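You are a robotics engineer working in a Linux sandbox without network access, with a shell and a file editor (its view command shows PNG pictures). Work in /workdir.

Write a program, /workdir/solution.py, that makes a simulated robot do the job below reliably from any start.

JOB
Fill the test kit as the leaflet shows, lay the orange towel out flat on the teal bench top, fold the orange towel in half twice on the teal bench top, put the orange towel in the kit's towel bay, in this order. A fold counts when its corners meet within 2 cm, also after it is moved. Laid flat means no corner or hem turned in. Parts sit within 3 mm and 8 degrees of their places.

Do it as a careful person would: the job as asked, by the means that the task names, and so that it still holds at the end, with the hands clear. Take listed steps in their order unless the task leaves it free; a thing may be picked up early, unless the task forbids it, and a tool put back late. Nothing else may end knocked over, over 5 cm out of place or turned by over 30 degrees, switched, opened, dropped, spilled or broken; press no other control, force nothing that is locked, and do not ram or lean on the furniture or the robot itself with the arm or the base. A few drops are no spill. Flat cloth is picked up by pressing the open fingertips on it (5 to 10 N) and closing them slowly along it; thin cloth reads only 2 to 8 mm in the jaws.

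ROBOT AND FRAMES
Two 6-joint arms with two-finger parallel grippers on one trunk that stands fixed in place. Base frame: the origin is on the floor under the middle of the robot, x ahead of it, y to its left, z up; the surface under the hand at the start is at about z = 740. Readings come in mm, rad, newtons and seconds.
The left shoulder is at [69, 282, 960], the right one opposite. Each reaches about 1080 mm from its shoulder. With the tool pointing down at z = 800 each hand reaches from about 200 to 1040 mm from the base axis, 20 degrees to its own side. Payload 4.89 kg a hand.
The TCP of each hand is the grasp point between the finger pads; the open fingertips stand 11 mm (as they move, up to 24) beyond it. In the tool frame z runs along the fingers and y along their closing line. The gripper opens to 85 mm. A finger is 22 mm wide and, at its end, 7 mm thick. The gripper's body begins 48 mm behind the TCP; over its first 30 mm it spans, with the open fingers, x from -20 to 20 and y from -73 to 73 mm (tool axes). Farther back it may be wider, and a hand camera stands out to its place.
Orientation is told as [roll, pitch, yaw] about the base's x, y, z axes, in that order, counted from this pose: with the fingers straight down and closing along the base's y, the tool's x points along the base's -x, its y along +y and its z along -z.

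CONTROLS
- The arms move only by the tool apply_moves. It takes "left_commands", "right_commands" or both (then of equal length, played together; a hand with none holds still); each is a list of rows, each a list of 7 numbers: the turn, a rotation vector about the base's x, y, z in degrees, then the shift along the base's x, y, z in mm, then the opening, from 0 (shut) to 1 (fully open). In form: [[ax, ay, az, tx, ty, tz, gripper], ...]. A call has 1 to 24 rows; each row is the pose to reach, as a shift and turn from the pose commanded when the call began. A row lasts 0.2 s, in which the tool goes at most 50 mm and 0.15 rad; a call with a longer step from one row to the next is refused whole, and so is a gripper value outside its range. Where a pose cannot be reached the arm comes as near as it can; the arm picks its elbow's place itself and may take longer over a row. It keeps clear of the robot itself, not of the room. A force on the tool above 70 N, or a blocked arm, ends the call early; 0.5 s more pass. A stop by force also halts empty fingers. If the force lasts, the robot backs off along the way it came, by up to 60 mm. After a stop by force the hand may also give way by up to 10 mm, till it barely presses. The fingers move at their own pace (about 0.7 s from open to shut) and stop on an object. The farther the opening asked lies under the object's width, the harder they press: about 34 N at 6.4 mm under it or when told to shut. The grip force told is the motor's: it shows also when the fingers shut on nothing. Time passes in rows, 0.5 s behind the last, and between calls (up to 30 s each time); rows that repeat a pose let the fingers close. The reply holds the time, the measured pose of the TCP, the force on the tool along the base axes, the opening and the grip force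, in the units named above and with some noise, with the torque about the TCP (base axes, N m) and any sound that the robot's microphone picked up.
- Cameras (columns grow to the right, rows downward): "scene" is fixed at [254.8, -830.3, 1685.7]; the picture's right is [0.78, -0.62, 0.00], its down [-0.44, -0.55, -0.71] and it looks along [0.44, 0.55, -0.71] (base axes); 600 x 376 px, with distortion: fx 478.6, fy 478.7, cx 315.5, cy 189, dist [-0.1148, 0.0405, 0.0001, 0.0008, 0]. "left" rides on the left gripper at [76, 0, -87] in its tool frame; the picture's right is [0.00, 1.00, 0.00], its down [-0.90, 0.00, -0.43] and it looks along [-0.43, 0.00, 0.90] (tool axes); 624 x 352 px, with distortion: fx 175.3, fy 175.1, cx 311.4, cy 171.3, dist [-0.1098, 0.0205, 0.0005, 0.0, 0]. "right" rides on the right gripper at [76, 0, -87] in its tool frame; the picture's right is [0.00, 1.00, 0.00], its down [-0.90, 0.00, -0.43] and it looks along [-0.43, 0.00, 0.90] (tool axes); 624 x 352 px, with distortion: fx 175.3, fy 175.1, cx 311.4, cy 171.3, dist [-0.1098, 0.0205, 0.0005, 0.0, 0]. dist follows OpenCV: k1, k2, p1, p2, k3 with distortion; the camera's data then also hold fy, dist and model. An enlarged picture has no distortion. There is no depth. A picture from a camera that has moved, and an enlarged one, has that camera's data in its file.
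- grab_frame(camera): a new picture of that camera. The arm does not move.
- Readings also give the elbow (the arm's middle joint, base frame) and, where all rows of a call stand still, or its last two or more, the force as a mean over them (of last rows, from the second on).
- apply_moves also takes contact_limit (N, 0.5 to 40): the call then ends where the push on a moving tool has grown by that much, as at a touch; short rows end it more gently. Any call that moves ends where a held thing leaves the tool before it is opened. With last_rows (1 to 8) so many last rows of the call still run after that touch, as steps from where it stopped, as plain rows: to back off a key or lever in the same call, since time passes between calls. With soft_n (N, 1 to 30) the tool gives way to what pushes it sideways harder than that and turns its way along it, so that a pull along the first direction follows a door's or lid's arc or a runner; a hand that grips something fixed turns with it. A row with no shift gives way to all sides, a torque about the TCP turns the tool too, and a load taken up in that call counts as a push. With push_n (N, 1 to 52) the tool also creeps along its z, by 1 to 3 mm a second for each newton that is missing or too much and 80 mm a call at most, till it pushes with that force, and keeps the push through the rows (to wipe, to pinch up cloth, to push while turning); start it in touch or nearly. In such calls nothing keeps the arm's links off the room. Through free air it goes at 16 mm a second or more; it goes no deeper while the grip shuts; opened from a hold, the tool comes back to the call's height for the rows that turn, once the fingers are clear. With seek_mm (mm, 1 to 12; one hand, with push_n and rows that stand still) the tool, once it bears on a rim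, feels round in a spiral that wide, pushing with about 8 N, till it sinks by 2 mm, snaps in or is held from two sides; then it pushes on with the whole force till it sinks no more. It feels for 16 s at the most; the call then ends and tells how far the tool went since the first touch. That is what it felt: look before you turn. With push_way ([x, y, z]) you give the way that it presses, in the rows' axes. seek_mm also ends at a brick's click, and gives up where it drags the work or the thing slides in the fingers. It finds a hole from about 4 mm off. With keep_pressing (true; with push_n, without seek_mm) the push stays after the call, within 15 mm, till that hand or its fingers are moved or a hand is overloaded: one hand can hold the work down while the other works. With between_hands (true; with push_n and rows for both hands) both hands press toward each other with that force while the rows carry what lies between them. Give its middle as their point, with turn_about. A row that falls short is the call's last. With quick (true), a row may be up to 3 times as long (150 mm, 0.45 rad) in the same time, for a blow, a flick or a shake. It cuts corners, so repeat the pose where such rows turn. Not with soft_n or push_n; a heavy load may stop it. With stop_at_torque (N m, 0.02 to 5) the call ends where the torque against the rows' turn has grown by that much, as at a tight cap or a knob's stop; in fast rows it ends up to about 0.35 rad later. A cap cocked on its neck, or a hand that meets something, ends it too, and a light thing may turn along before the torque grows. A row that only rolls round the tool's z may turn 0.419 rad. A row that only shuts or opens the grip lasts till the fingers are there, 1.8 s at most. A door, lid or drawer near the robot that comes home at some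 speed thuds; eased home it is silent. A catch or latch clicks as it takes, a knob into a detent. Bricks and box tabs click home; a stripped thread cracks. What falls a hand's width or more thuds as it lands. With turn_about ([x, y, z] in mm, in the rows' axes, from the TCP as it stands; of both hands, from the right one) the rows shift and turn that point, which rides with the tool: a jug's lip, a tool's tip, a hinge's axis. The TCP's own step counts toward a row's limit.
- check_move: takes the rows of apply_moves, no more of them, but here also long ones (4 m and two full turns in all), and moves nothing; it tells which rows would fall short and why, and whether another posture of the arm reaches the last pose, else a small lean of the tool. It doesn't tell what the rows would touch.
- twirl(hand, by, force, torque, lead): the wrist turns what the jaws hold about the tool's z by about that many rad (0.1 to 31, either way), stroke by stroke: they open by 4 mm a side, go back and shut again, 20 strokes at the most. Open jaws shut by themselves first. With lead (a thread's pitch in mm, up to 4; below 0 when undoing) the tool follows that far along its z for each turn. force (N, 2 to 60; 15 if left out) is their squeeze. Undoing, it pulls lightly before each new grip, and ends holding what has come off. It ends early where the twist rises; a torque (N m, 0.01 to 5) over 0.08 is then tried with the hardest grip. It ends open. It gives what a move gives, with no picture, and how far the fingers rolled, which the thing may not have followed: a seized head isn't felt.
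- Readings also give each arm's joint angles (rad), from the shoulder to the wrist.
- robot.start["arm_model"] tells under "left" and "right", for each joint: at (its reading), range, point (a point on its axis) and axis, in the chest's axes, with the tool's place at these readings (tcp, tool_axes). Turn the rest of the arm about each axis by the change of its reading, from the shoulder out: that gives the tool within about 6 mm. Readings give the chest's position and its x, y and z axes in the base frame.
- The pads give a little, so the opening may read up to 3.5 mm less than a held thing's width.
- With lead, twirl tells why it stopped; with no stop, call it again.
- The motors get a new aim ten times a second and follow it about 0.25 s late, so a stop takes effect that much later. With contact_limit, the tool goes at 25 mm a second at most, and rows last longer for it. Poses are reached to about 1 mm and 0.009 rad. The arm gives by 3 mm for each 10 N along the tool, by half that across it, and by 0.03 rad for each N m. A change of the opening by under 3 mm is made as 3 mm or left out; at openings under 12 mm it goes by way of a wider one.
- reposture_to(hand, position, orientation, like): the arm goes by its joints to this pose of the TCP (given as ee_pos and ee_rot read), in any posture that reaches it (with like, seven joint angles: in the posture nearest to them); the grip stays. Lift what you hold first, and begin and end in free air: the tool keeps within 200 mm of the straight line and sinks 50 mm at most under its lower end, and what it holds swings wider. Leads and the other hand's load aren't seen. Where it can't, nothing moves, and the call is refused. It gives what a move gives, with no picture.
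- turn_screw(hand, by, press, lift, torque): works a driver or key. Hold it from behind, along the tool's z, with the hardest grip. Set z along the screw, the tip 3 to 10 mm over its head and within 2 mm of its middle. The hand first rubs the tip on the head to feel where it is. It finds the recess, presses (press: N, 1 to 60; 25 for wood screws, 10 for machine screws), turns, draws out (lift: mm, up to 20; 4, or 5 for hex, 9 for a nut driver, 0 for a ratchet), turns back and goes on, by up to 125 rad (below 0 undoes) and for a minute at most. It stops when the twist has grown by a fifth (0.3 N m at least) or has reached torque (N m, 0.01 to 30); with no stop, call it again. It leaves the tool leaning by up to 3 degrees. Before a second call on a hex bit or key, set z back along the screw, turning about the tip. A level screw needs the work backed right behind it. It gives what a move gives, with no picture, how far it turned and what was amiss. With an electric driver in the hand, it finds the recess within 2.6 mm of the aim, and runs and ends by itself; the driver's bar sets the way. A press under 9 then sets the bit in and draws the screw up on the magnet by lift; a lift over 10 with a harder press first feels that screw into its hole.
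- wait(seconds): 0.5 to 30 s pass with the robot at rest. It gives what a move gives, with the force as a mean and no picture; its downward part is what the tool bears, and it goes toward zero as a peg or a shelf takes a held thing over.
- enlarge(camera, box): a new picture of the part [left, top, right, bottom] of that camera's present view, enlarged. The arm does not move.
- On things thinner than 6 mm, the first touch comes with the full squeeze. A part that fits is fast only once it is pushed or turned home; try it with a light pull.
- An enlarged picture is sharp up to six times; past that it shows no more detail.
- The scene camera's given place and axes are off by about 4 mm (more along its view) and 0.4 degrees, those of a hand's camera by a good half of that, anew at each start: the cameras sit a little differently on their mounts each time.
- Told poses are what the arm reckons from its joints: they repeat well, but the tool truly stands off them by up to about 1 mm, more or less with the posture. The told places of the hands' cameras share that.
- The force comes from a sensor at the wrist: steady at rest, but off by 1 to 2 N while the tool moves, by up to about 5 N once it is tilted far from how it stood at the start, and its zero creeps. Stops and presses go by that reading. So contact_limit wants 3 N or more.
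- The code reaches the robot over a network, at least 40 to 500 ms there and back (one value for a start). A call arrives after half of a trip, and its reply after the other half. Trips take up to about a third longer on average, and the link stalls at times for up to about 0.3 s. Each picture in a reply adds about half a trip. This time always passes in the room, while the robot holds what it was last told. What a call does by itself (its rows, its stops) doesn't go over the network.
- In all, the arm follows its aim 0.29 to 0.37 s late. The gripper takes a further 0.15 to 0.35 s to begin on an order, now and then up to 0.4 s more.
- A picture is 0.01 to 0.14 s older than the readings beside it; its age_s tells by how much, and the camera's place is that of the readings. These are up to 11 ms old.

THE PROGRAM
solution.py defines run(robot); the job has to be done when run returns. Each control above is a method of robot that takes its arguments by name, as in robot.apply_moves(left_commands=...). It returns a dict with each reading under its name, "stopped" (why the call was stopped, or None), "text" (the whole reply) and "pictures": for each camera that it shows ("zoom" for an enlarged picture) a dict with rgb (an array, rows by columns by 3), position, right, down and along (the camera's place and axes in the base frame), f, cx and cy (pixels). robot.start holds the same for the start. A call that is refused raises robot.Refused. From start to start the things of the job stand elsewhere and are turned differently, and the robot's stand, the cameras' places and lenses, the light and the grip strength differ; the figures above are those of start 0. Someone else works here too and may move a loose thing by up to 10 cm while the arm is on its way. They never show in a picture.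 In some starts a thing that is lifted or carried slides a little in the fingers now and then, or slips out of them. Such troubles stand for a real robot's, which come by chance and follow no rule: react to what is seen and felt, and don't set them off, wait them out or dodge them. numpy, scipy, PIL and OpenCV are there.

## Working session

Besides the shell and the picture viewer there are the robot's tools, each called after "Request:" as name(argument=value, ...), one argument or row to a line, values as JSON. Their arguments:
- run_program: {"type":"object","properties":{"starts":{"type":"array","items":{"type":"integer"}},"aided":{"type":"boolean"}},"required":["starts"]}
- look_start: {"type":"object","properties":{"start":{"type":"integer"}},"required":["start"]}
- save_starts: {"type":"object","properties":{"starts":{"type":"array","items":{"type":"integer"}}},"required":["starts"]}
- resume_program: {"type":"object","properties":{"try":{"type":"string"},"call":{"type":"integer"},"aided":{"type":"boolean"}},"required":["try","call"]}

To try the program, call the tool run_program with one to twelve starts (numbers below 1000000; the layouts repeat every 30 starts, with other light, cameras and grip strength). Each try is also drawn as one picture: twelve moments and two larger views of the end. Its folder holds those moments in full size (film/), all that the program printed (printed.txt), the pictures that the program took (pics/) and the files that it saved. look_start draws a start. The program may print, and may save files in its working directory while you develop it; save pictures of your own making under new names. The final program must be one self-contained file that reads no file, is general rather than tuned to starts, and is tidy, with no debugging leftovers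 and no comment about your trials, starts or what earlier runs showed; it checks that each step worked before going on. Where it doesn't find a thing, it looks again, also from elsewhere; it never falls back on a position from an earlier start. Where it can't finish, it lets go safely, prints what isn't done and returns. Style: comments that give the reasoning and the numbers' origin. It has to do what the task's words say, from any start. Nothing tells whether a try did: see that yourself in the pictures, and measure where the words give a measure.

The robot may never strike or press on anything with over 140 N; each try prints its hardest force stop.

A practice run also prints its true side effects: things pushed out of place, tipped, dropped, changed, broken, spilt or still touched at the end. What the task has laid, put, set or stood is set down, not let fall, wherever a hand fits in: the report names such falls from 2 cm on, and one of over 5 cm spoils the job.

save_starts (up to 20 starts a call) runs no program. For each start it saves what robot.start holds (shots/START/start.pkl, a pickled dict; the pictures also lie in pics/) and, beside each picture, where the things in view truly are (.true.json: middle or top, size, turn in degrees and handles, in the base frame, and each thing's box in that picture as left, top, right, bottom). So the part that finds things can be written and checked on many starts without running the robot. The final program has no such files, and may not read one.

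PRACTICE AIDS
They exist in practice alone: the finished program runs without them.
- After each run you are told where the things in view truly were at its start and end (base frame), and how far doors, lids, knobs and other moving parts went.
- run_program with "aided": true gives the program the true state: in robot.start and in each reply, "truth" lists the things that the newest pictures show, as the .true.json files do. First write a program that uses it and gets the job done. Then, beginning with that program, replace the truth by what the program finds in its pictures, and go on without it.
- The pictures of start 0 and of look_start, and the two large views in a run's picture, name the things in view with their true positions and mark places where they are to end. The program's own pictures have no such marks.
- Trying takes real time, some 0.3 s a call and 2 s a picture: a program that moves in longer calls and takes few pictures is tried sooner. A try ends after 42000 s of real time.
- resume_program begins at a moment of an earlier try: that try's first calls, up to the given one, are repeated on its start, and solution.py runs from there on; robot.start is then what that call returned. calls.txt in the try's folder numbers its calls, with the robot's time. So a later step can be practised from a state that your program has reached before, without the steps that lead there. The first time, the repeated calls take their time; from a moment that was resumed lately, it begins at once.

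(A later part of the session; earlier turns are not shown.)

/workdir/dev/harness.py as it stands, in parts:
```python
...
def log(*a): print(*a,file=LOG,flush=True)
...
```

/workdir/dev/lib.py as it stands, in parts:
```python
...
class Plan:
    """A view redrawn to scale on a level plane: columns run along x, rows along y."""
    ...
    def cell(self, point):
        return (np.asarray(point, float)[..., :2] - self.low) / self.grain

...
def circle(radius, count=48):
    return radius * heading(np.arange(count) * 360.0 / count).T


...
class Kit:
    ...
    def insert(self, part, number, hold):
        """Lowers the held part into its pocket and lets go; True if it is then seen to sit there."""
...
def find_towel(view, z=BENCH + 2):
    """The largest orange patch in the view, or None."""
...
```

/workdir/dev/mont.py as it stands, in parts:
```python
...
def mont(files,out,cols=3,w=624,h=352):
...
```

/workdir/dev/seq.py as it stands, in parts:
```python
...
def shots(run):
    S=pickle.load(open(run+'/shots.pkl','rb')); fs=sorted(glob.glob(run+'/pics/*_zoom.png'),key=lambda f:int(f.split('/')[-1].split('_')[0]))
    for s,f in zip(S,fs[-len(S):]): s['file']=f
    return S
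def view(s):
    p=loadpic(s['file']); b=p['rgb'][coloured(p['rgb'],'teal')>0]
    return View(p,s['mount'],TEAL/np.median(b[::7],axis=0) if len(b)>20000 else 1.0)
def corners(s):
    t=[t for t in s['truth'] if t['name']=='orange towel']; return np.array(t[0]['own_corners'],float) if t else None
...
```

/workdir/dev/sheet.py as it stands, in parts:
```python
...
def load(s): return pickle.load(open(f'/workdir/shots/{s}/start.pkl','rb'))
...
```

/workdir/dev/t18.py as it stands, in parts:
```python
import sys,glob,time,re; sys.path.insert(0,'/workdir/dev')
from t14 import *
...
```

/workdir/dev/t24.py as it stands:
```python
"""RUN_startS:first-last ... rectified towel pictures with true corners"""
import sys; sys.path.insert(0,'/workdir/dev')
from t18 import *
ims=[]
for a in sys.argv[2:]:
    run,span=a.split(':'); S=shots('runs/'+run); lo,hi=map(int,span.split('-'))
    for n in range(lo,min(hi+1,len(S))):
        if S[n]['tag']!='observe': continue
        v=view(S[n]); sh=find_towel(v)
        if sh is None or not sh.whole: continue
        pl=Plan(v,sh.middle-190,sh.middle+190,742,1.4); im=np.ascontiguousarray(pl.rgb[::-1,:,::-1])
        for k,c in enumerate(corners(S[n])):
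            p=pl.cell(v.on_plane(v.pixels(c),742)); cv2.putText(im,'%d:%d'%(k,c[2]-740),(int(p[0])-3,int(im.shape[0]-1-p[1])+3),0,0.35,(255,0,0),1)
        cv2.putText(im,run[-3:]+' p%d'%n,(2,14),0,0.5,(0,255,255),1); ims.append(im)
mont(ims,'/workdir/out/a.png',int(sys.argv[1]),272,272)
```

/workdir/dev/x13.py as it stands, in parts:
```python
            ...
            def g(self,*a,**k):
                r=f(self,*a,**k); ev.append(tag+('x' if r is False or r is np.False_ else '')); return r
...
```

```bash
cd /workdir; cat > dev/t25.py <<'E'
"""RUNS: second fold step by step; y of corners by layer"""
import sys,glob,re,numpy as np
rows=[]
for p in sys.argv[1].split(','):
  for r in sorted(glob.glob('/workdir/runs/'+p+'_start*')):
    L=open(r+'/log.txt').read().splitlines()
    for i,l in enumerate(L):
        if not l.startswith('second_fold -> True'): continue
        j=i
        while not L[j].startswith('take_edge ->'): j-=1
        seat=eval(L[j].split('->')[1])
        k=j
        while not L[k].startswith('observe ->'): k-=1
        def C(l):
            m=re.findall(r'\[\[.*\]\]',l); return np.array(eval(m[-1]),float) if m else None
        def tcp(l): return np.array(eval(re.search(r'L(\[.*?\])',l)[1]))
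        mv=[x for x in L[j:i] if x.startswith('  #')]
        if C(L[j-1]) is None: continue
        pre=C(L[k-1]); g=C(L[j-1]); up=C(mv[1]); land,op,off=C(mv[2]),C(mv[3]),C(mv[4])
        o=np.argsort(g[:,1]); near,far=o[:2],o[2:]
        T=far[np.argmin(g[far,2])]; L3=far[np.argmax(g[far,2])]
        B=[k for k in near if (k-T)%2==1][0]; L2=[k for k in near if k!=B][0]
        tip=tcp(mv[2])[1]+14.8
        w=re.search(r' w([\d.]+)',L[j-1])[1]
        print(r[-12:],'w',w,'turn %.0f'%seat[1],'bite',(g[[L3,T],1]-seat[0][1]).round().tolist(),'Bslide',[int(x[B,1]-pre[B,1]) for x in (g,up,land,off)],'L2',int(up[L2,1]-up[B,1]),'tip-B %.0f'%(tip-up[B,1]),
              'L3 beyond tip',[int(tip-x[L3,1]) for x in (land,op,off)],'z',int(land[L3,2]-740),'T',[int(tip-x[T,1]) for x in (land,op,off)],'z',int(land[T,2]-740),'=>',(off[B,1]-off[[L2,L3,T],1]).tolist(),(off[[L2,L3,T],0]-off[B,0]).tolist())
E
python3 dev/t25.py 027,029
```

```text
027_start120 w 2.4 turn -270 bite [18.0, 19.0] Bslide [0, -1, -8, -9] L2 6 tip-B 16 L3 beyond tip [20, 22, 25] z 19 T [8, 15, 17] z 28 => [-3.0, 2.0, -6.0] [5.0, 6.0, 5.0]
027_start121 w 2.4 turn -270 bite [16.0, 15.0] Bslide [0, 0, -4, -2] L2 0 tip-B 10 L3 beyond tip [21, 20, 20] z 11 T [12, 14, 15] z 22 => [1.0, 8.0, 3.0] [2.0, 8.0, 4.0]
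027_start123 w 2.3 turn -269 bite [18.0, 19.0] Bslide [0, 0, -4, -4] L2 -2 tip-B 9 L3 beyond tip [12, 14, 16] z 22 T [2, 9, 10] z 30 => [2.0, 3.0, -3.0] [4.0, 5.0, 5.0]
027_start125 w 2.5 turn -267 bite [22.0, 21.0] Bslide [0, 0, -9, -10] L2 5 tip-B 8 L3 beyond tip [14, 15, 20] z 23 T [6, 8, 12] z 26 => [-4.0, 3.0, -5.0] [3.0, 1.0, 1.0]
027_start126 w 2.4 turn -270 bite [19.0, 19.0] Bslide [0, 0, -4, -3] L2 -1 tip-B 11 L3 beyond tip [4, 14, 16] z 31 T [4, 14, 16] z 31 => [1.0, 2.0, 2.0] [3.0, -1.0, -1.0]
027_start127 w 2.4 turn -269 bite [21.0, 19.0] Bslide [0, 0, -6, -6] L2 5 tip-B 14 L3 beyond tip [17, 19, 23] z 22 T [8, 13, 15] z 28 => [-4.0, 4.0, -4.0] [4.0, 5.0, 0.0]
027_start128 w 2.4 turn -270 bite [16.0, 18.0] Bslide [0, 0, -5, -4] L2 -3 tip-B 9 L3 beyond tip [16, 16, 16] z 11 T [7, 11, 13] z 28 => [3.0, 4.0, 1.0] [4.0, 3.0, 5.0]
027_start129 w 2.3 turn -269 bite [15.0, 22.0] Bslide [0, -1, -6, -6] L2 -4 tip-B 8 L3 beyond tip [20, 20, 21] z 9 T [7, 15, 17] z 31 => [4.0, 9.0, 5.0] [4.0, 0.0, 0.0]
027_start130 w 2.4 turn -266 bite [19.0, 19.0] Bslide [0, 0, -6, -5] L2 7 tip-B 10 L3 beyond tip [11, 11, 14] z 20 T [2, 6, 8] z 25 => [-7.0, 0.0, -6.0] [5.0, 4.0, 4.0]
027_start131 w 2.8 turn -270 bite [18.0, 13.0] Bslide [1, 2, 1, 1] L2 3 tip-B 15 L3 beyond tip [7, 12, 13] z 27 T [8, 10, 12] z 18 => [-3.0, -2.0, -3.0] [-5.0, -1.0, -2.0]
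027_start135 w 2.4 turn -268 bite [20.0, 20.0] Bslide [0, 0, -5, -5] L2 4 tip-B 14 L3 beyond tip [15, 18, 20] z 22 T [5, 11, 12] z 26 => [-3.0, 2.0, -6.0] [5.0, 2.0, -2.0]
029_start122 w 2.4 turn -266 bite [21.0, 20.0] Bslide [1, 1, -6, -7] L2 0 tip-B 4 L3 beyond tip [11, 13, 16] z 20 T [7, 8, 10] z 23 => [0.0, 5.0, -1.0] [4.0, 3.0, 0.0]
029_start123 w 2.3 turn -266 bite [15.0, 15.0] Bslide [0, 0, -7, -7] L2 4 tip-B 7 L3 beyond tip [12, 13, 15] z 17 T [7, 5, 6] z 16 => [-1.0, 2.0, -7.0] [2.0, 4.0, 6.0]
029_start124 w 2.4 turn -269 bite [21.0, 19.0] Bslide [0, 0, -4, -4] L2 7 tip-B 12 L3 beyond tip [18, 21, 26] z 26 T [10, 15, 18] z 26 => [-5.0, 10.0, 2.0] [4.0, 0.0, -3.0]
029_start132 w 2.4 turn -268 bite [20.0, 21.0] Bslide [0, 0, -5, -5] L2 5 tip-B 10 L3 beyond tip [17, 17, 20] z 23 T [8, 11, 15] z 27 => [-4.0, 6.0, 1.0] [5.0, 1.0, -2.0]
029_start133 w 2.4 turn -265 bite [19.0, 23.0] Bslide [0, 0, -4, -4] L2 2 tip-B 2 L3 beyond tip [16, 14, 16] z 16 T [0, 8, 10] z 32 => [-1.0, 11.0, 5.0] [7.0, 2.0, 2.0]
029_start135 w 2.4 turn -269 bite [22.0, 22.0] Bslide [1, 1, -5, -4] L2 4 tip-B 11 L3 beyond tip [17, 16, 20] z 21 T [8, 12, 14] z 28 => [-2.0, 4.0, -2.0] [6.0, 1.0, 1.0]
029_start136 w 2.7 turn -269 bite [24.0, 19.0] Bslide [3, 3, 0, 1] L2 4 tip-B 10 L3 beyond tip [18, 20, 24] z 23 T [11, 12, 14] z 23 => [-1.0, 12.0, 2.0] [3.0, 3.0, 0.0]
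029_start137 w 3.2 turn -270 bite [21.0, 23.0] Bslide [4, 3, 0, 0] L2 2 tip-B 8 L3 beyond tip [27, 26, 28] z 12 T [14, 16, 20] z 26 => [-1.0, 17.0, 9.0] [3.0, -4.0, -4.0]
029_start139 w 2.8 turn -270 bite [22.0, 25.0] Bslide [5, 5, -1, 1] L2 -4 tip-B 10 L3 beyond tip [24, 23, 25] z 17 T [7, 18, 21] z 36 => [4.0, 12.0, 8.0] [4.0, 1.0, 1.0]
029_start143 w 2.7 turn -270 bite [22.0, 26.0] Bslide [7, 6, 3, 3] L2 -3 tip-B 9 L3 beyond tip [26, 25, 27] z 19 T [6, 21, 25] z 38 => [3.0, 16.0, 14.0] [0.0, -4.0, -8.0]
029_start147 w 2.9 turn 90 bite [23.0, 24.0] Bslide [6, 5, 0, 0] L2 -5 tip-B 0 L3 beyond tip [22, 23, 26] z 20 T [9, 21, 26] z 36 => [6.0, 21.0, 21.0] [5.0, 0.0, -2.0]
029_start161 w 2.8 turn -268 bite [23.0, 16.0] Bslide [2, 2, -5, -2] L2 3 tip-B 5 L3 beyond tip [11, 14, 21] z 31 T [18, 16, 15] z 9 => [-4.0, 12.0, 6.0] [-6.0, -26.0, -4.0]
029_start161 w 2.8 turn -269 bite [19.0, 22.0] Bslide [4, 4, 3, 3] L2 3 tip-B 11 L3 beyond tip [21, 23, 24] z 18 T [12, 16, 17] z 25 => [-2.0, 12.0, 5.0] [5.0, 1.0, 2.0]
```

View /workdir/out/a.png

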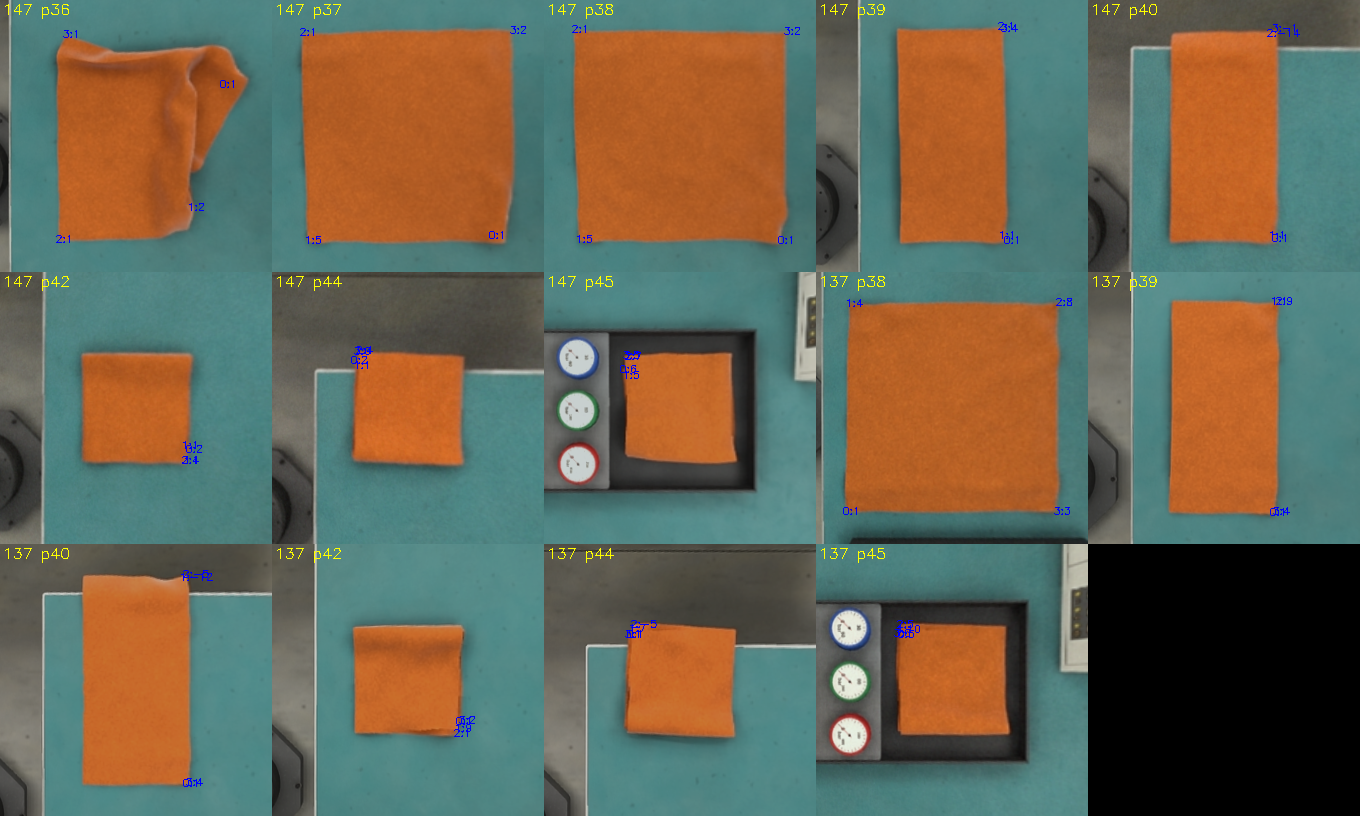

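```bash
cd /workdir; cat > dev/t26.py <<'E'
"""RUNS(run=end): second-fold overshoot against what the program knows"""
import sys,glob,re,numpy as np
R=[]
for p in sys.argv[1].split(','):
  p,end=p.split('='); end=float(end)
  for r in sorted(glob.glob('/workdir/runs/'+p+'_start*')):
    L=open(r+'/log.txt').read().splitlines()
    for i,l in enumerate(L):
        if not l.startswith('second_fold -> True'): continue
        j=i
        while not L[j].startswith('take_edge ->'): j-=1
        seat,turn=eval(L[j].split('->')[1]); seat=np.array(seat); o=np.array([np.cos(np.radians(turn)),np.sin(np.radians(turn))])
        k=j
        while not L[k].startswith('second_fold ('): k-=1
        q=eval(L[k][len('second_fold '):]); Ls=np.sort(q[1])[2:]
        def C(l):
            m=re.findall(r'\[\[.*\]\]',l); return np.array(eval(m[-1]),float) if m else None
        def tcp(l): return np.array(eval(re.search(r'L(\[.*?\])',l)[1]))
        mv=[x for x in L[j:i] if x.startswith('  #')]
        g=C(L[j-1]); off=C(mv[4])
        oo=np.argsort(g[:,1]); near,far=oo[:2],oo[2:]
        tip=tcp(mv[2])[:2]+14.8*o
        D=(seat-tip)@o+end
        u=-off[:,:2]@o; m=u[far].mean()-u[near].mean()
        w=float(re.search(r' w([\d.]+)',L[j-1])[1])
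        bite=((g[far,:2]-seat)@o).mean()
        Dtrue=((seat-C(mv[1])[near,:2])@o)
        print(r[-12:],w,'L',Ls,'D %.0f'%D,Dtrue.round(),'bite est %.0f true %.0f'%(Ls.mean()-D,bite),'m+end %.1f'%(m+end),'hi %.0f lo %.0f'%(u[far].max()-u[near].min()+end,u[far].min()-u[near].max()+end))
        R.append((m+end,Ls.mean()-D,-D,w,bite))
R=np.array(R); print(R.mean(0).round(1),R.std(0).round(1))
for cols in ([1],[2],[3],[4],[1,3],[2,3]):
    A=np.c_[R[:,cols],np.ones(len(R))]; c=np.linalg.lstsq(A,R[:,0],rcond=None)[0]; print(cols,c.round(2),(R[:,0]-A@c).std().round(2))
E
python3 dev/t26.py 027=12,029=9
```

```text
027_start120 2.4 L [292. 294.] D 273 [277. 271.] bite est 20 true 18 m+end 11.5 hi 17 lo 6
027_start121 2.4 L [298. 298.] D 280 [278. 278.] bite est 18 true 15 m+end 17.0 hi 20 lo 14
027_start123 2.3 L [292. 298.] D 276 [277. 275.] bite est 19 true 17 m+end 11.1 hi 15 lo 7
027_start125 2.5 L [297. 300.] D 282 [281. 276.] bite est 16 true 18 m+end 13.0 hi 19 lo 7
027_start126 2.4 L [294. 295.] D 276 [276. 275.] bite est 19 true 19 m+end 15.0 hi 17 lo 13
027_start127 2.4 L [296. 298.] D 277 [279. 275.] bite est 20 true 20 m+end 14.0 hi 20 lo 8
027_start128 2.4 L [297. 299.] D 279 [279. 276.] bite est 19 true 17 m+end 13.0 hi 16 lo 10
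027_start129 2.3 L [297. 298.] D 279 [279. 275.] bite est 19 true 18 m+end 17.0 hi 21 lo 13
027_start130 2.4 L [296. 298.] D 280 [282. 275.] bite est 17 true 15 m+end 12.6 hi 19 lo 6
027_start131 2.8 L [297. 297.] D 276 [280. 277.] bite est 21 true 15 m+end 11.0 hi 13 lo 9
027_start135 2.4 L [293. 296.] D 274 [277. 274.] bite est 21 true 18 m+end 11.4 hi 17 lo 6
029_start122 2.4 L [297. 298.] D 283 [282. 282.] bite est 14 true 17 m+end 11.0 hi 14 lo 8
029_start123 2.3 L [297. 299.] D 282 [284. 280.] bite est 16 true 11 m+end 7.3 hi 12 lo 2
029_start124 2.4 L [295. 296.] D 275 [279. 272.] bite est 21 true 19 m+end 17.5 hi 24 lo 11
029_start132 2.4 L [293. 296.] D 275 [278. 273.] bite est 19 true 19 m+end 14.4 hi 19 lo 10
029_start133 2.4 L [295. 298.] D 280 [278. 276.] bite est 16 true 16 m+end 17.3 hi 21 lo 14
029_start135 2.4 L [293. 294.] D 274 [277. 273.] bite est 20 true 21 m+end 11.0 hi 15 lo 7
029_start136 2.7 L [296. 298.] D 274 [277. 273.] bite est 23 true 21 m+end 16.5 hi 22 lo 11
029_start137 3.2 L [294. 297.] D 273 [273. 271.] bite est 23 true 21 m+end 22.5 hi 27 lo 18
029_start139 2.8 L [293. 293.] D 267 [271. 267.] bite est 26 true 23 m+end 17.0 hi 21 lo 13
029_start143 2.7 L [295. 296.] D 269 [272. 268.] bite est 27 true 24 m+end 22.5 hi 25 lo 20
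029_start147 2.9 L [295. 298.] D 276 [272. 267.] bite est 20 true 23 m+end 27.0 hi 30 lo 24
029_start161 2.8 L [291. 298.] D 276 [274. 271.] bite est 19 true 18 m+end 19.6 hi 24 lo 15
029_start161 2.8 L [294. 296.] D 271 [274. 271.] bite est 24 true 20 m+end 18.5 hi 23 lo 14
[  15.4   19.9 -276.1    2.5   18.5] [4.5 2.9 4.  0.2 2.9]
[1] [ 0.77 -0.01] 3.83
[2] [  0.46 142.99] 4.05
[3] [ 12.9  -17.36] 3.3
[4] [ 1.03 -3.64] 3.28
[1, 3] [  0.27  10.89 -17.63] 3.23
[2, 3] [ 0.11 11.92 16.3 ] 3.27
```

```bash
cd /workdir; cat dev/t18.py | head -30; ls runs/029_start147/pics | head -5; cat > dev/t27.py <<'E'
import sys; sys.path.insert(0,'/workdir/dev')
from t18 import *
import glob
ims=[]
for r in sorted(glob.glob('/workdir/runs/'+sys.argv[1]+'_start*')):
    S=shots(r)
    for n,s in enumerate(S):
        if s['tag']!='second_fold': continue
        v=view(s); sh=find_towel(v,743); C=corners(s); near=C[np.argsort(C[:,1])[:2]]
        c=near[:,:2].mean(0)+(-75,40)
        pl=Plan(v,c-110,c+110,743,0.8); im=np.ascontiguousarray(pl.rgb[::-1,:,::-1])
        for k,q in enumerate(near):
            p=pl.cell(q); cv2.circle(im,(int(p[0]),int(im.shape[0]-1-p[1])),2,(255,0,0),-1)
        if sh is not None:
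            for q in sh.outline[::4]:
                p=pl.cell(q); cv2.circle(im,(int(p[0]),int(im.shape[0]-1-p[1])),0,(255,255,255),-1)
        cv2.putText(im,r[-3:]+' p%d'%n,(2,14),0,0.5,(0,255,255),1); ims.append(im)
mont(ims,'/workdir/out/a.png',5,275,275)
E
python3 dev/t27.py 029
```

```text
import sys,glob,time,re; sys.path.insert(0,'/workdir/dev')
from t14 import *
def events(run):
    """(kind, picture index before take_edge, seat, turn, width)"""
    out=[]; n=0; L=open(run+'/log.txt').read().splitlines(); stage=None
    for i,l in enumerate(L):
        m=re.match(r'\s+#\d+ pic(\d+)',l)
        if m: n=int(m[1])
        if l.startswith('second_fold ('): stage='F2'
        if l.startswith('stow ('): stage='ST'
        if l.startswith('take_edge ->'):
            seat,turn=eval(l.split('->')[1]); w=float(re.search(r' w([\d.]+)',L[i-1])[1]); out.append((stage,n,seat,turn,w))
    return out
def edge(S):
    t=[t for s in S for t in s['truth'] if 'bench' in t['name']][0]; return t['top'][1]+590
if __name__=='__main__':
  ims=[]
  for run in sorted(glob.glob('runs/'+sys.argv[1]+'_start*')):
    S=shots(run); E=edge(S)
    for stage,n,seat,turn,w in events(run):
        if stage!=sys.argv[2]: continue
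        C=corners(S[n]); v=view(S[n]); q=Quad(find_towel(v)); k=q.side_toward(90)
        print(run[-3:],stage,n,'w',w,'turn',round(turn),'seat',round(seat[1]-E),'front',round(q.middles[k][1]-E),[(round(c[1]-E),round(c[2]-740)) for c in C[np.argsort(-C[:,1])][:4 if stage=='ST' else 2]],'dx',round(C[C[:,1]>E-60,0].mean()-seat[0]))
        c=np.array([seat[0],E-50]); pl=Plan(v,c-110,c+110,742,0.75); im=np.ascontiguousarray(pl.rgb[::-1,:,::-1]); cv2.putText(im,run[-3:]+' w%.1f'%w,(2,14),0,0.5,(0,255,255),1); ims.append(im)
  mont(ims,'/workdir/out/a.png',5,294,294)
000_left.json
000_left.png
000_right.json
000_right.png
000_scene.json
```

View /workdir/out/a.png

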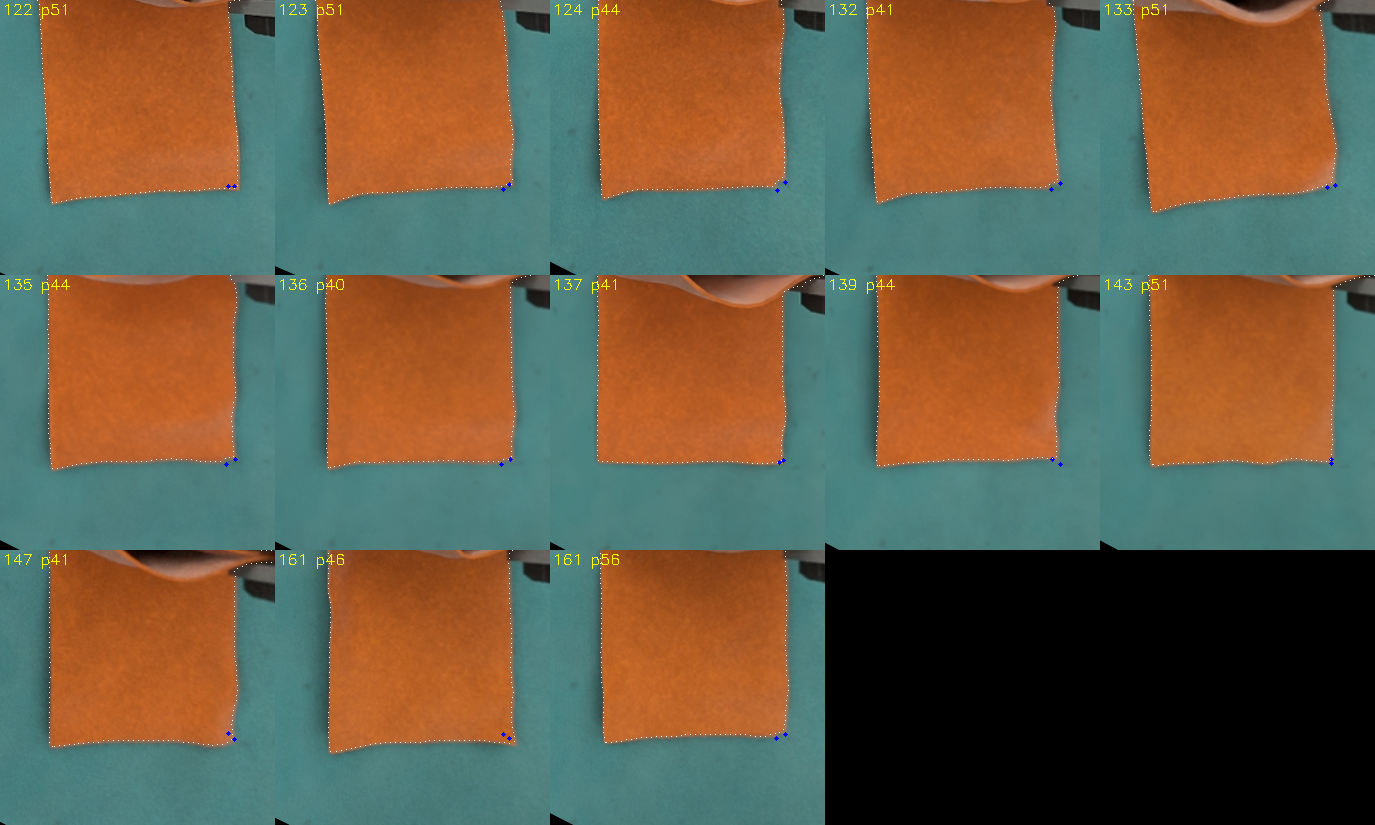

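```bash
cd /workdir; python3 - <<'E'
s=open('dev/t26.py').read()
s=s.replace("R.append((m+end,Ls.mean()-D,-D,w,bite))","R.append((m+end,Ls.mean()-D,-D,w,bite,D-Dtrue.max(),Ls.mean()-Dtrue.max(),-Dtrue.max(),-Dtrue.mean()))")
s=s.replace("([1],[2],[3],[4],[1,3],[2,3])","([1],[2],[3],[4],[1,3],[2,3],[4,5],[5,6],[5,7],[5,8],[3,5],[3,5,6])")
open('dev/t26.py','w').write(s)
E
python3 dev/t26.py 027=12,029=9 | tail -13; grep -h "measure_bench" -A12 runs/029_start147/log.txt | cut -c1-200 | head -16; python3 - <<'E'
import pickle,glob,numpy as np
for r in sorted(glob.glob('/workdir/runs/029_*')):
    S=pickle.load(open(r+'/shots.pkl','rb'))
    print(r[-3:],[s['mount'].round(4).tolist() for s in S if s['hand']=='right'][-1],[s['mount'][:3].round(1).tolist() for s in S if s['hand']=='left'][-1])
E
```

```text
[  15.4   19.9 -276.1    2.5   18.5   -1.2   18.7 -277.3 -275.5] [4.5 2.9 4.  0.2 2.9 2.3 2.6 3.3 3.3]
[1] [ 0.77 -0.01] 3.83
[2] [  0.46 142.99] 4.05
[3] [ 12.9  -17.36] 3.3
[4] [ 1.03 -3.64] 3.28
[1, 3] [  0.27  10.89 -17.63] 3.23
[2, 3] [ 0.11 11.92 16.3 ] 3.27
[4, 5] [ 1.12  0.92 -4.25] 2.55
[5, 6] [  0.25   1.43 -11.11] 1.97
[5, 7] [  0.74   1.03 301.42] 2.37
[5, 8] [  0.93   1.08 313.74] 2.11
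[3, 5] [ 12.24   0.59 -15.  ] 3.02
[3, 5, 6] [  0.89   0.26   1.37 -12.21] 1.97
measure_bench 
  #121 t183.4 r579 n7 L[556.8, 315.3, 1130.1] F[-0.5, 0.5, -0.8] w85.1 R[449.5, -330.0, 1049.9] F[0.1, 0.0, 0.1] w85.1  
  #122 pic32 left [[610, 203, 741], [663, 137, 754], [455, 149, 741], [442, 278, 741]] open 0.37 top 793.0
  #123 t186.6 r587 n11 L[429.0, 323.7, 1000.1] F[-0.1, 0.4, -0.1] w85.1  
  #124 pic33 left [[610, 203, 741], [663, 137, 754], [455, 149, 741], [442, 278, 741]] open 0.37 top 793.0
  #125 t192.0 r598 n22 L[429.0, 475.8, 1000.1] F[-0.4, -0.1, -0.3] w85.1  
  #126 pic34 left [[610, 203, 741], [663, 137, 754], [455, 149, 741], [442, 278, 741]] open 0.37 top 793.0
lay_flat 
observe 
  #127 t195.8 r607 n14 L[449.8, 450.4, 1049.9] F[-0.4, 0.6, -0.6] w85.1 R[551.8, 121.6, 1079.7] F[0.2, 0.0, -0.6] w85.1  
  #128 pic35 right [[610, 203, 741], [663, 137, 754], [455, 149, 741], [442, 278, 741]] open 0.37 top 793.0
observe -> ('S', 0.356, [538.7, 184.6], ('Q', [218.0, 129.0, 215.0, 161.0], [10.2, 5.9, 4.8, 18.3], 21.0))
spread ({'left': [626.6, 234.1], 'right': [444.5, 236.0]}, -91, {'left': -5.93, 'right': -17.72}, {'left': 64.0, 'right': 50.0}) [0.1, 1.0] 
122 [0.7996, -0.3832, 0.1837, 0.0089, -0.0027, 0.0033] [3.2, 0.8, 0.4]
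123 [0.1478, -0.6472, -0.4088, 0.0025, 0.0002, 0.0025] [1.5, 1.8, 0.8]
124 [-0.8055, -1.1516, -5.3512, 0.0017, 0.0002, 0.004] [1.1, 0.0, 0.0]
132 [-0.3112, 0.6258, 0.3242, 0.0054, 0.0057, -0.0032] [-0.2, 0.3, 0.1]
133 [-1.1599, 0.3999, 0.0958, 0.0026, -0.0006, -0.0007] [0.0, 1.1, 0.5]
135 [-2.1218, -0.9553, -4.8756, 0.0, 0.0017, 0.0057] [-0.5, -2.2, -1.1]
136 [0.1299, 2.9529, 4.0548, 0.0068, 0.0054, -0.0011] [-0.7, -0.8, -0.4]
137 [-1.9079, -0.9247, -2.3865, 0.0042, 0.0002, 0.0002] [1.5, -4.0, -1.9]
139 [0.131, -1.2068, -0.2784, -0.001, 0.0013, -0.0039] [-0.6, -1.1, -0.5]
143 [-1.7442, -1.3348, -3.9874, 0.0009, -0.0054, -0.0035] [1.0, 0.5, 0.2]
147 [-0.8969, -1.504, 2.4467, 0.001, -0.007, 0.0019] [2.1, 1.3, 0.6]
161 [-0.7444, -1.4243, -5.4774, -0.0005, -0.0013, 0.0023] [0.0, 0.9, 0.5]
```

```bash
cd /workdir; for s in 122 123 135 143 139 124 161; do echo "== $s"; awk '/^measure_bench/{exit} !/^  #/' runs/029_start$s/log.txt | grep -v "^take (\|^approach [a-z]\|^aim_at_pocket (\|^insert (\|^locate_case ->" | sed -e 's/^approach -> (\(.[a-z]*\).*/A\1/' -e 's/^take -> .*/T/' -e 's/^aim_at_pocket -> True/a/' -e 's/^insert -> True/i/' | cut -c1-60 | tr '\n' ' '; echo; grep -h "sound\|left the tool\|slid" runs/029_start$s/log.txt | grep "^  #" | cut -c1-230 | head -5; done
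```

```text
== 122
calibrate  locate_case  survey red  A'red T aim_at_pocket -> False clear_case  locate_case  stand_up ('red', [624.1, -389.5], None, 0, 744.0)  examine ('red', [624.1, -389.5], None, 0, 744.0)  examine -> ('red', [625.7, -389.5], None, 0, 744.0) clear_spot  clear_spot -> [[467.7, 24.9], 115] fetch ('red', [625.7, -389.5], None, 0, 744.0) [467.7, 24.9] set_aside 51.9 [467.7, 24.9] 0 24.25  fetch -> True examine ('red', [467.7, 24.9], None, 0, 740.0)  examine -> ('red', [467.7, 24.9], None, 0, 740.0) locate_case  survey red  A'red T a i A'green T a i A'blue T a i A'large T aim_at_pocket -> False clear_case  locate_case  survey large  A'large T a i A'medium T a i A'small T a i A'coupling T a i A'coupling T a i A'coupling T a i clear_case  locate_case  
  #16 t28.7 r98 n15 R[520.2, -445.5, 833.3] F[-0.1, 0.2, 0.2] w18.1 stopped in row 15 (right hand): the held thing left the tool; the commanded pose is now the measured one 
  #79 t149.8 r433 n14 R[433.9, -100.4, 839.2] F[0.3, -0.5, 0.4] w0.0 stopped in row 4 (right hand): the held thing left the tool; the commanded pose is now the measured one 
== 123
calibrate  locate_case  survey red  A'red T a i A'green T a i A'blue T aim_at_pocket -> False clear_case  locate_case  stand_up ('blue', [609.7, -394.8], None, 0, 744.0)  examine ('blue', [609.7, -394.8], None, 0, 744.0)  examine -> ('blue', [603.5, -395.4], None, None, 744.0) clear_spot  clear_spot -> [[592.5, -165.2], 115] fetch ('blue', [603.5, -395.4], None, None, 744.0) [592.5, - feel_top ('blue', [603.5, -395.4], None, None, 744.0)  feel_top -> 788.47 set_aside 52.0 [592.5, -165.2] 0 45.48  fetch -> True examine ('blue', [592.5, -165.2], None, 0, 740.0)  examine -> ('blue', [590.1, -166.0], None, 0, 740.0) locate_case  survey blue  A'blue T a i A'large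 T aim_at_pocket -> False clear_case  locate_case  survey large  A'large T a i A'medium T a i A'small T a i A'coupling T a i A'coupling T a i A'coupling T a i clear_case  locate_case  
  #42 t70.8 r226 n10 R[591.1, -413.3, 833.2] F[0.4, 0.4, -0.2] w34.7 stopped in row 10 (right hand): the held thing left the tool; the commanded pose is now the measured one 
  #83 t145.6 r424 n15 R[638.6, -370.2, 839.4] F[0.2, 0.5, -0.2] w0.0 stopped in row 10 (right hand): the held thing left the tool; the commanded pose is now the measured one 
== 135
calibrate  locate_case  survey red  A'red stand_up ('red', [539.8, -195.1], 206.0, 0, 740.0)  examine ('red', [539.8, -195.1], 206.0, 0, 740.0)  survey red  A'red T a i A'green T a i A'blue T a i A'large T a i A'medium T a i A'small T a i A'coupling T a i A'coupling T a i A'coupling T a i clear_case  locate_case  
== 143
calibrate  locate_case  survey red  A'red T a i A'green T a i A'blue T a i A'large T a i A'medium T a i A'small T a i A'coupling T aim_at_pocket -> False clear_case  locate_case  survey coupling  A'coupling stand_up ('coupling', [635.5, -188.5], None, 0, 740.0)  examine ('coupling', [635.5, -188.5], None, 0, 740.0)  examine -> ('coupling', [637.9, -194.9], 36, 90, 740.0) clear_spot  clear_spot -> [[532.7, -115.4], -90] fetch ('coupling', [637.9, -194.9], 36, 90, 740.0) [532.7, - set_aside 19.0 [532.7, -115.4] -90.0 28.03  fetch -> True examine ('coupling', [532.7, -115.4], None, 0, 740.0)  examine -> ('coupling', [532.7, -115.4], -90, 90, 740.0) quarter_turn ('coupling', [532.7, -115.4], -90, 90, 740.0) - examine ('coupling', [532.7, -115.4], -90, 90, 740.0)  examine -> ('coupling', [533.5, -120.2], None, 0, 740.0) survey coupling  A'coupling T a i A'coupling T a i A'coupling T a i clear_case  locate_case  
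  #88 t152.0 r487 n10 R[584.1, -276.5, 842.9] F[0.7, 0.2, -0.2] w0.0 stopped in row 5 (right hand): the held thing left the tool; the commanded pose is now the measured one 
== 139
calibrate  locate_case  survey red  A'red T a i A'green T a i A'blue T a i A'large T a i A'medium T a i A'small T a i A'coupling stand_up ('coupling', [504.7, -171.0], None, 0, 740.0)  examine ('coupling', [504.7, -171.0], None, 0, 740.0)  survey coupling  A'coupling T a i A'coupling T a i A'coupling T a i clear_case  locate_case  
== 124
calibrate  locate_case  survey red  A'red T a i A'green T a i A'blue stand_up ('blue', [655.5, -118.9], 240.0, 0, 740.0)  examine ('blue', [655.5, -118.9], 240.0, 0, 740.0)  survey blue  A'blue T a i A'large T a i A'medium T a i A'small T a i A'coupling T a i A'coupling T a i A'coupling T a i clear_case  locate_case  
== 161
calibrate  locate_case  survey red  A'red T a i A'green T a i A'blue T a i A'large T a i A'medium stand_up ('medium', [331.2, -148.8], 16, 0, 740.0)  examine ('medium', [331.2, -148.8], 16, 0, 740.0)  survey medium  A'medium T a i A'small T a i A'coupling T a i A'coupling T a i A'coupling T a i clear_case  locate_case  
  #157 t277.2 r1219 n2 L[366.8, 19.1, 780.2] F[-0.4, -0.1, -0.7] w0.9 R[564.7, -117.5, 780.9] F[-0.5, 0.2, -0.1] w0.0 stopped in row 2 (right hand): the held thing left the tool; the commanded pose is now the measured one 
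  #162 t295.4 r1436 n21 L[519.9, 113.2, 1060.7] F[-0.6, -0.3, -0.5] w0.0 R[371.0, -61.3, 1060.5] F[-0.2, -0.1, 0.0] w2.5 stopped in row 15 (left hand): the held thing left the tool; the commanded pose is now the measured one 
```

```bash
cd /workdir; awk '/^second_fold \(/,/^second_fold ->/' runs/029_start133/log.txt | cut -c1-300 | head -48;  python3 dev/t24.py 5 029_start133:37-44 029_start161:42-48
```

```text
second_fold ('Q', [146.0, 293.0, 151.0, 294.0], [1.6, 1.0, 5.3, 0.8], 4.1) 
pick_up ('Q', [146.0, 293.0, 151.0, 294.0], [1.6, 1.0, 5.3, 0.8], 4.1) 300.0 90 31.0 12.0 1.5 
slide ('Q', [146.0, 293.0, 151.0, 294.0], [1.6, 1.0, 5.3, 0.8], 4.1) 90 31.0 
  #177 t333.1 r1994 n14 L[435.6, 385.7, 850.4] F[0.0, -0.1, 0.8] w85.1 R[449.2, -329.6, 1050.2] F[-0.1, -0.4, 0.5] w84.7  
  #178 t334.2 r1996 n2 L[435.7, 385.5, 760.9] F[0.0, 0.0, 1.6] w85.1  
  #179 t336.0 r2006 n7 contact_limit=3 L[436.7, 385.9, 753.7] F[-0.2, -0.2, 2.2] w85.1 stopped in row 6 (left hand): the force on the tool changed by as much as was asked; the commanded pose now li 
  #180 t337.3 r2016 n3 push_n=3 L[434.9, 409.6, 753.6] F[0.3, -1.2, 3.9] w85.1  
  #181 t339.5 r2031 n7 push_n=3 L[435.4, 490.2, 754.0] F[0.1, -0.8, 2.0] w85.1  
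  #182 t341.0 r2039 n4 L[435.2, 490.0, 838.2] F[0.0, 0.3, 0.7] w85.1  
slide -> True
observe 
  #183 t344.5 r2045 n14 L[450.2, 409.6, 1079.9] F[0.6, -0.2, 0.7] w85.1 R[449.3, -329.6, 1050.1] F[-0.1, -0.5, 0.4] w84.7  
  #184 pic40 left [[506, 553, 735], [522, 262, 743], [519, 262, 741], [504, 551, 724]] open 0.51 top 748.0
observe -> ('S', 0.48, [440.7, 402.4], ('Q', [284.0, 149.0, 294.0, 145.0], [3.0, 3.7, 1.4, 0.8], 6.2))
slide ('Q', [284.0, 149.0, 294.0, 145.0], [3.0, 3.7, 1.4, 0.8], 6.2) 90 34.0 
  #185 t348.8 r2055 n15 L[436.0, 479.1, 849.4] F[-0.1, -0.1, 0.8] w85.1 R[449.2, -329.6, 1050.1] F[-0.1, -0.7, 0.7] w84.7  
  #186 t349.9 r2059 n2 L[436.0, 479.0, 759.6] F[0.3, -0.6, 1.7] w85.1  
  #187 t351.7 r2074 n7 contact_limit=3 L[436.0, 479.6, 753.7] F[0.8, 0.5, 2.1] w85.1 stopped in row 6 (left hand): the force on the tool changed by as much as was asked; the commanded pose now li 
  #188 t352.6 r2081 n1 push_n=3 L[436.2, 479.8, 753.5] F[0.3, 0.5, 4.5] w85.1  
  #189 t353.8 r2090 n2 push_n=3 L[436.8, 492.2, 753.5] F[0.3, -1.0, 3.7] w85.1  
  #190 t355.3 r2099 n4 L[436.3, 492.1, 838.6] F[-0.9, -0.1, 0.5] w85.1  
slide -> True
observe 
  #191 t358.8 r2107 n14 L[455.6, 415.8, 1079.7] F[-0.4, 0.2, 1.5] w85.1 R[449.2, -329.6, 1050.1] F[-0.3, -0.3, 0.7] w84.7  
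  #192 pic41 left [[508, 554, 720], [522, 271, 743], [518, 271, 741], [505, 546, 709]] open 0.5 top 748.0
observe -> ('S', 0.46, [441.5, 406.2], ('Q', [271.0, 149.0, 281.0, 146.0], [0.3, 3.4, 1.2, 0.7], 6.8))
second_fold -> False
second_fold ('Q', [295.0, 149.0, 298.0, 149.0], [3.8, 5.1, 0.8, 2.8], 2.2) 
pick_up ('Q', [295.0, 149.0, 298.0, 149.0], [3.8, 5.1, 0.8, 2.8], 2.2) 300.0 90 31.0 12.0 1.5 
slide ('Q', [295.0, 149.0, 298.0, 149.0], [3.8, 5.1, 0.8, 2.8], 2.2) 90 31.0 
  #278 t591.5 r3751 n14 L[436.9, 385.5, 850.5] F[0.8, 0.2, 1.3] w84.7 R[449.4, -329.7, 1050.3] F[0.0, -0.9, -0.1] w84.7  
  #279 t592.6 r3753 n2 L[436.1, 385.7, 760.9] F[0.6, -0.2, 1.4] w84.7  
  #280 t594.5 r3761 n7 contact_limit=3 L[436.6, 386.0, 753.7] F[-0.4, -0.9, 2.8] w85.1 stopped in row 6 (left hand): the force on the tool changed by as much as was asked; the commanded pose now li 
  #281 t595.8 r3768 n2 push_n=3 L[436.8, 409.5, 754.0] F[0.5, -1.0, 1.6] w84.7  
  #282 t597.9 r3781 n7 push_n=3 L[436.4, 490.9, 753.3] F[0.2, -1.3, 4.3] w85.1  
  #283 t599.4 r3787 n4 L[435.7, 490.5, 838.9] F[-0.2, 0.4, 0.3] w84.7  
slide -> True
observe 
  #284 t603.0 r3793 n14 L[450.7, 407.9, 1080.3] F[-0.3, -0.7, 0.6] w84.7 R[449.8, -329.8, 1050.4] F[-0.1, -0.4, -0.3] w84.7  
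  #285 pic50 left [[524, 265, 741], [500, 554, 724], [502, 557, 731], [530, 267, 741]] open 0.52 top 752.0
observe -> ('S', 0.491, [442.9, 403.7], ('Q', [289.0, 149.0, 299.0, 148.0], [2.7, 5.2, 1.2, 3.7], 3.2))
take_edge ('Q', [289.0, 149.0, 299.0, 148.0], [2.7, 5.2, 1.2, 3.7], 3.2) 12.0 1.5 
  #286 t606.1 r3800 n9 L[442.2, 550.6, 847.0] F[-0.6, 0.0, 2.8] w84.7 R[450.0, -329.9, 1050.4] F[0.0, -0.6, -0.1] w84.7   [[524, 265, 741], [500, 554, 724], [502, 557, 731], [530, 267, 741]]
  #287 t607.5 r3802 n3 L[442.3, 550.7, 761.5] F[0.0, -0.2, 2.1] w84.7   [[524, 265, 741], [500, 554, 724], [502, 557, 731], [530, 267, 741]]
  #288 t610.2 r3809 n4 contact_limit=8 L[445.6, 508.8, 745.1] F[-0.3, -0.9, 2.0] w84.7   [[524, 265, 741], [500, 554, 724], [502, 557, 731], [530, 267, 741]]
  #289 t612.4 r3822 n7 L[443.7, 533.1, 779.9] F[-0.6, -0.5, 0.5] w49.9   [[524, 265, 741], [499, 559, 751], [501, 556, 758], [530, 267, 741]]
  #290 t613.9 r3833 n4 L[441.5, 552.8, 764.7] F[-0.7, -0.6, 2.4] w2.4   [[524, 265, 741], [497, 560, 750], [500, 556, 760], [530, 267, 741]]
  #291 t614.8 r3841 n1 L[441.6, 552.6, 764.7] F[-0.6, -0.5, 2.3] w2.4   [[524, 265, 741], [497, 560, 749], [500, 556, 760], [530, 267, 741]]
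```

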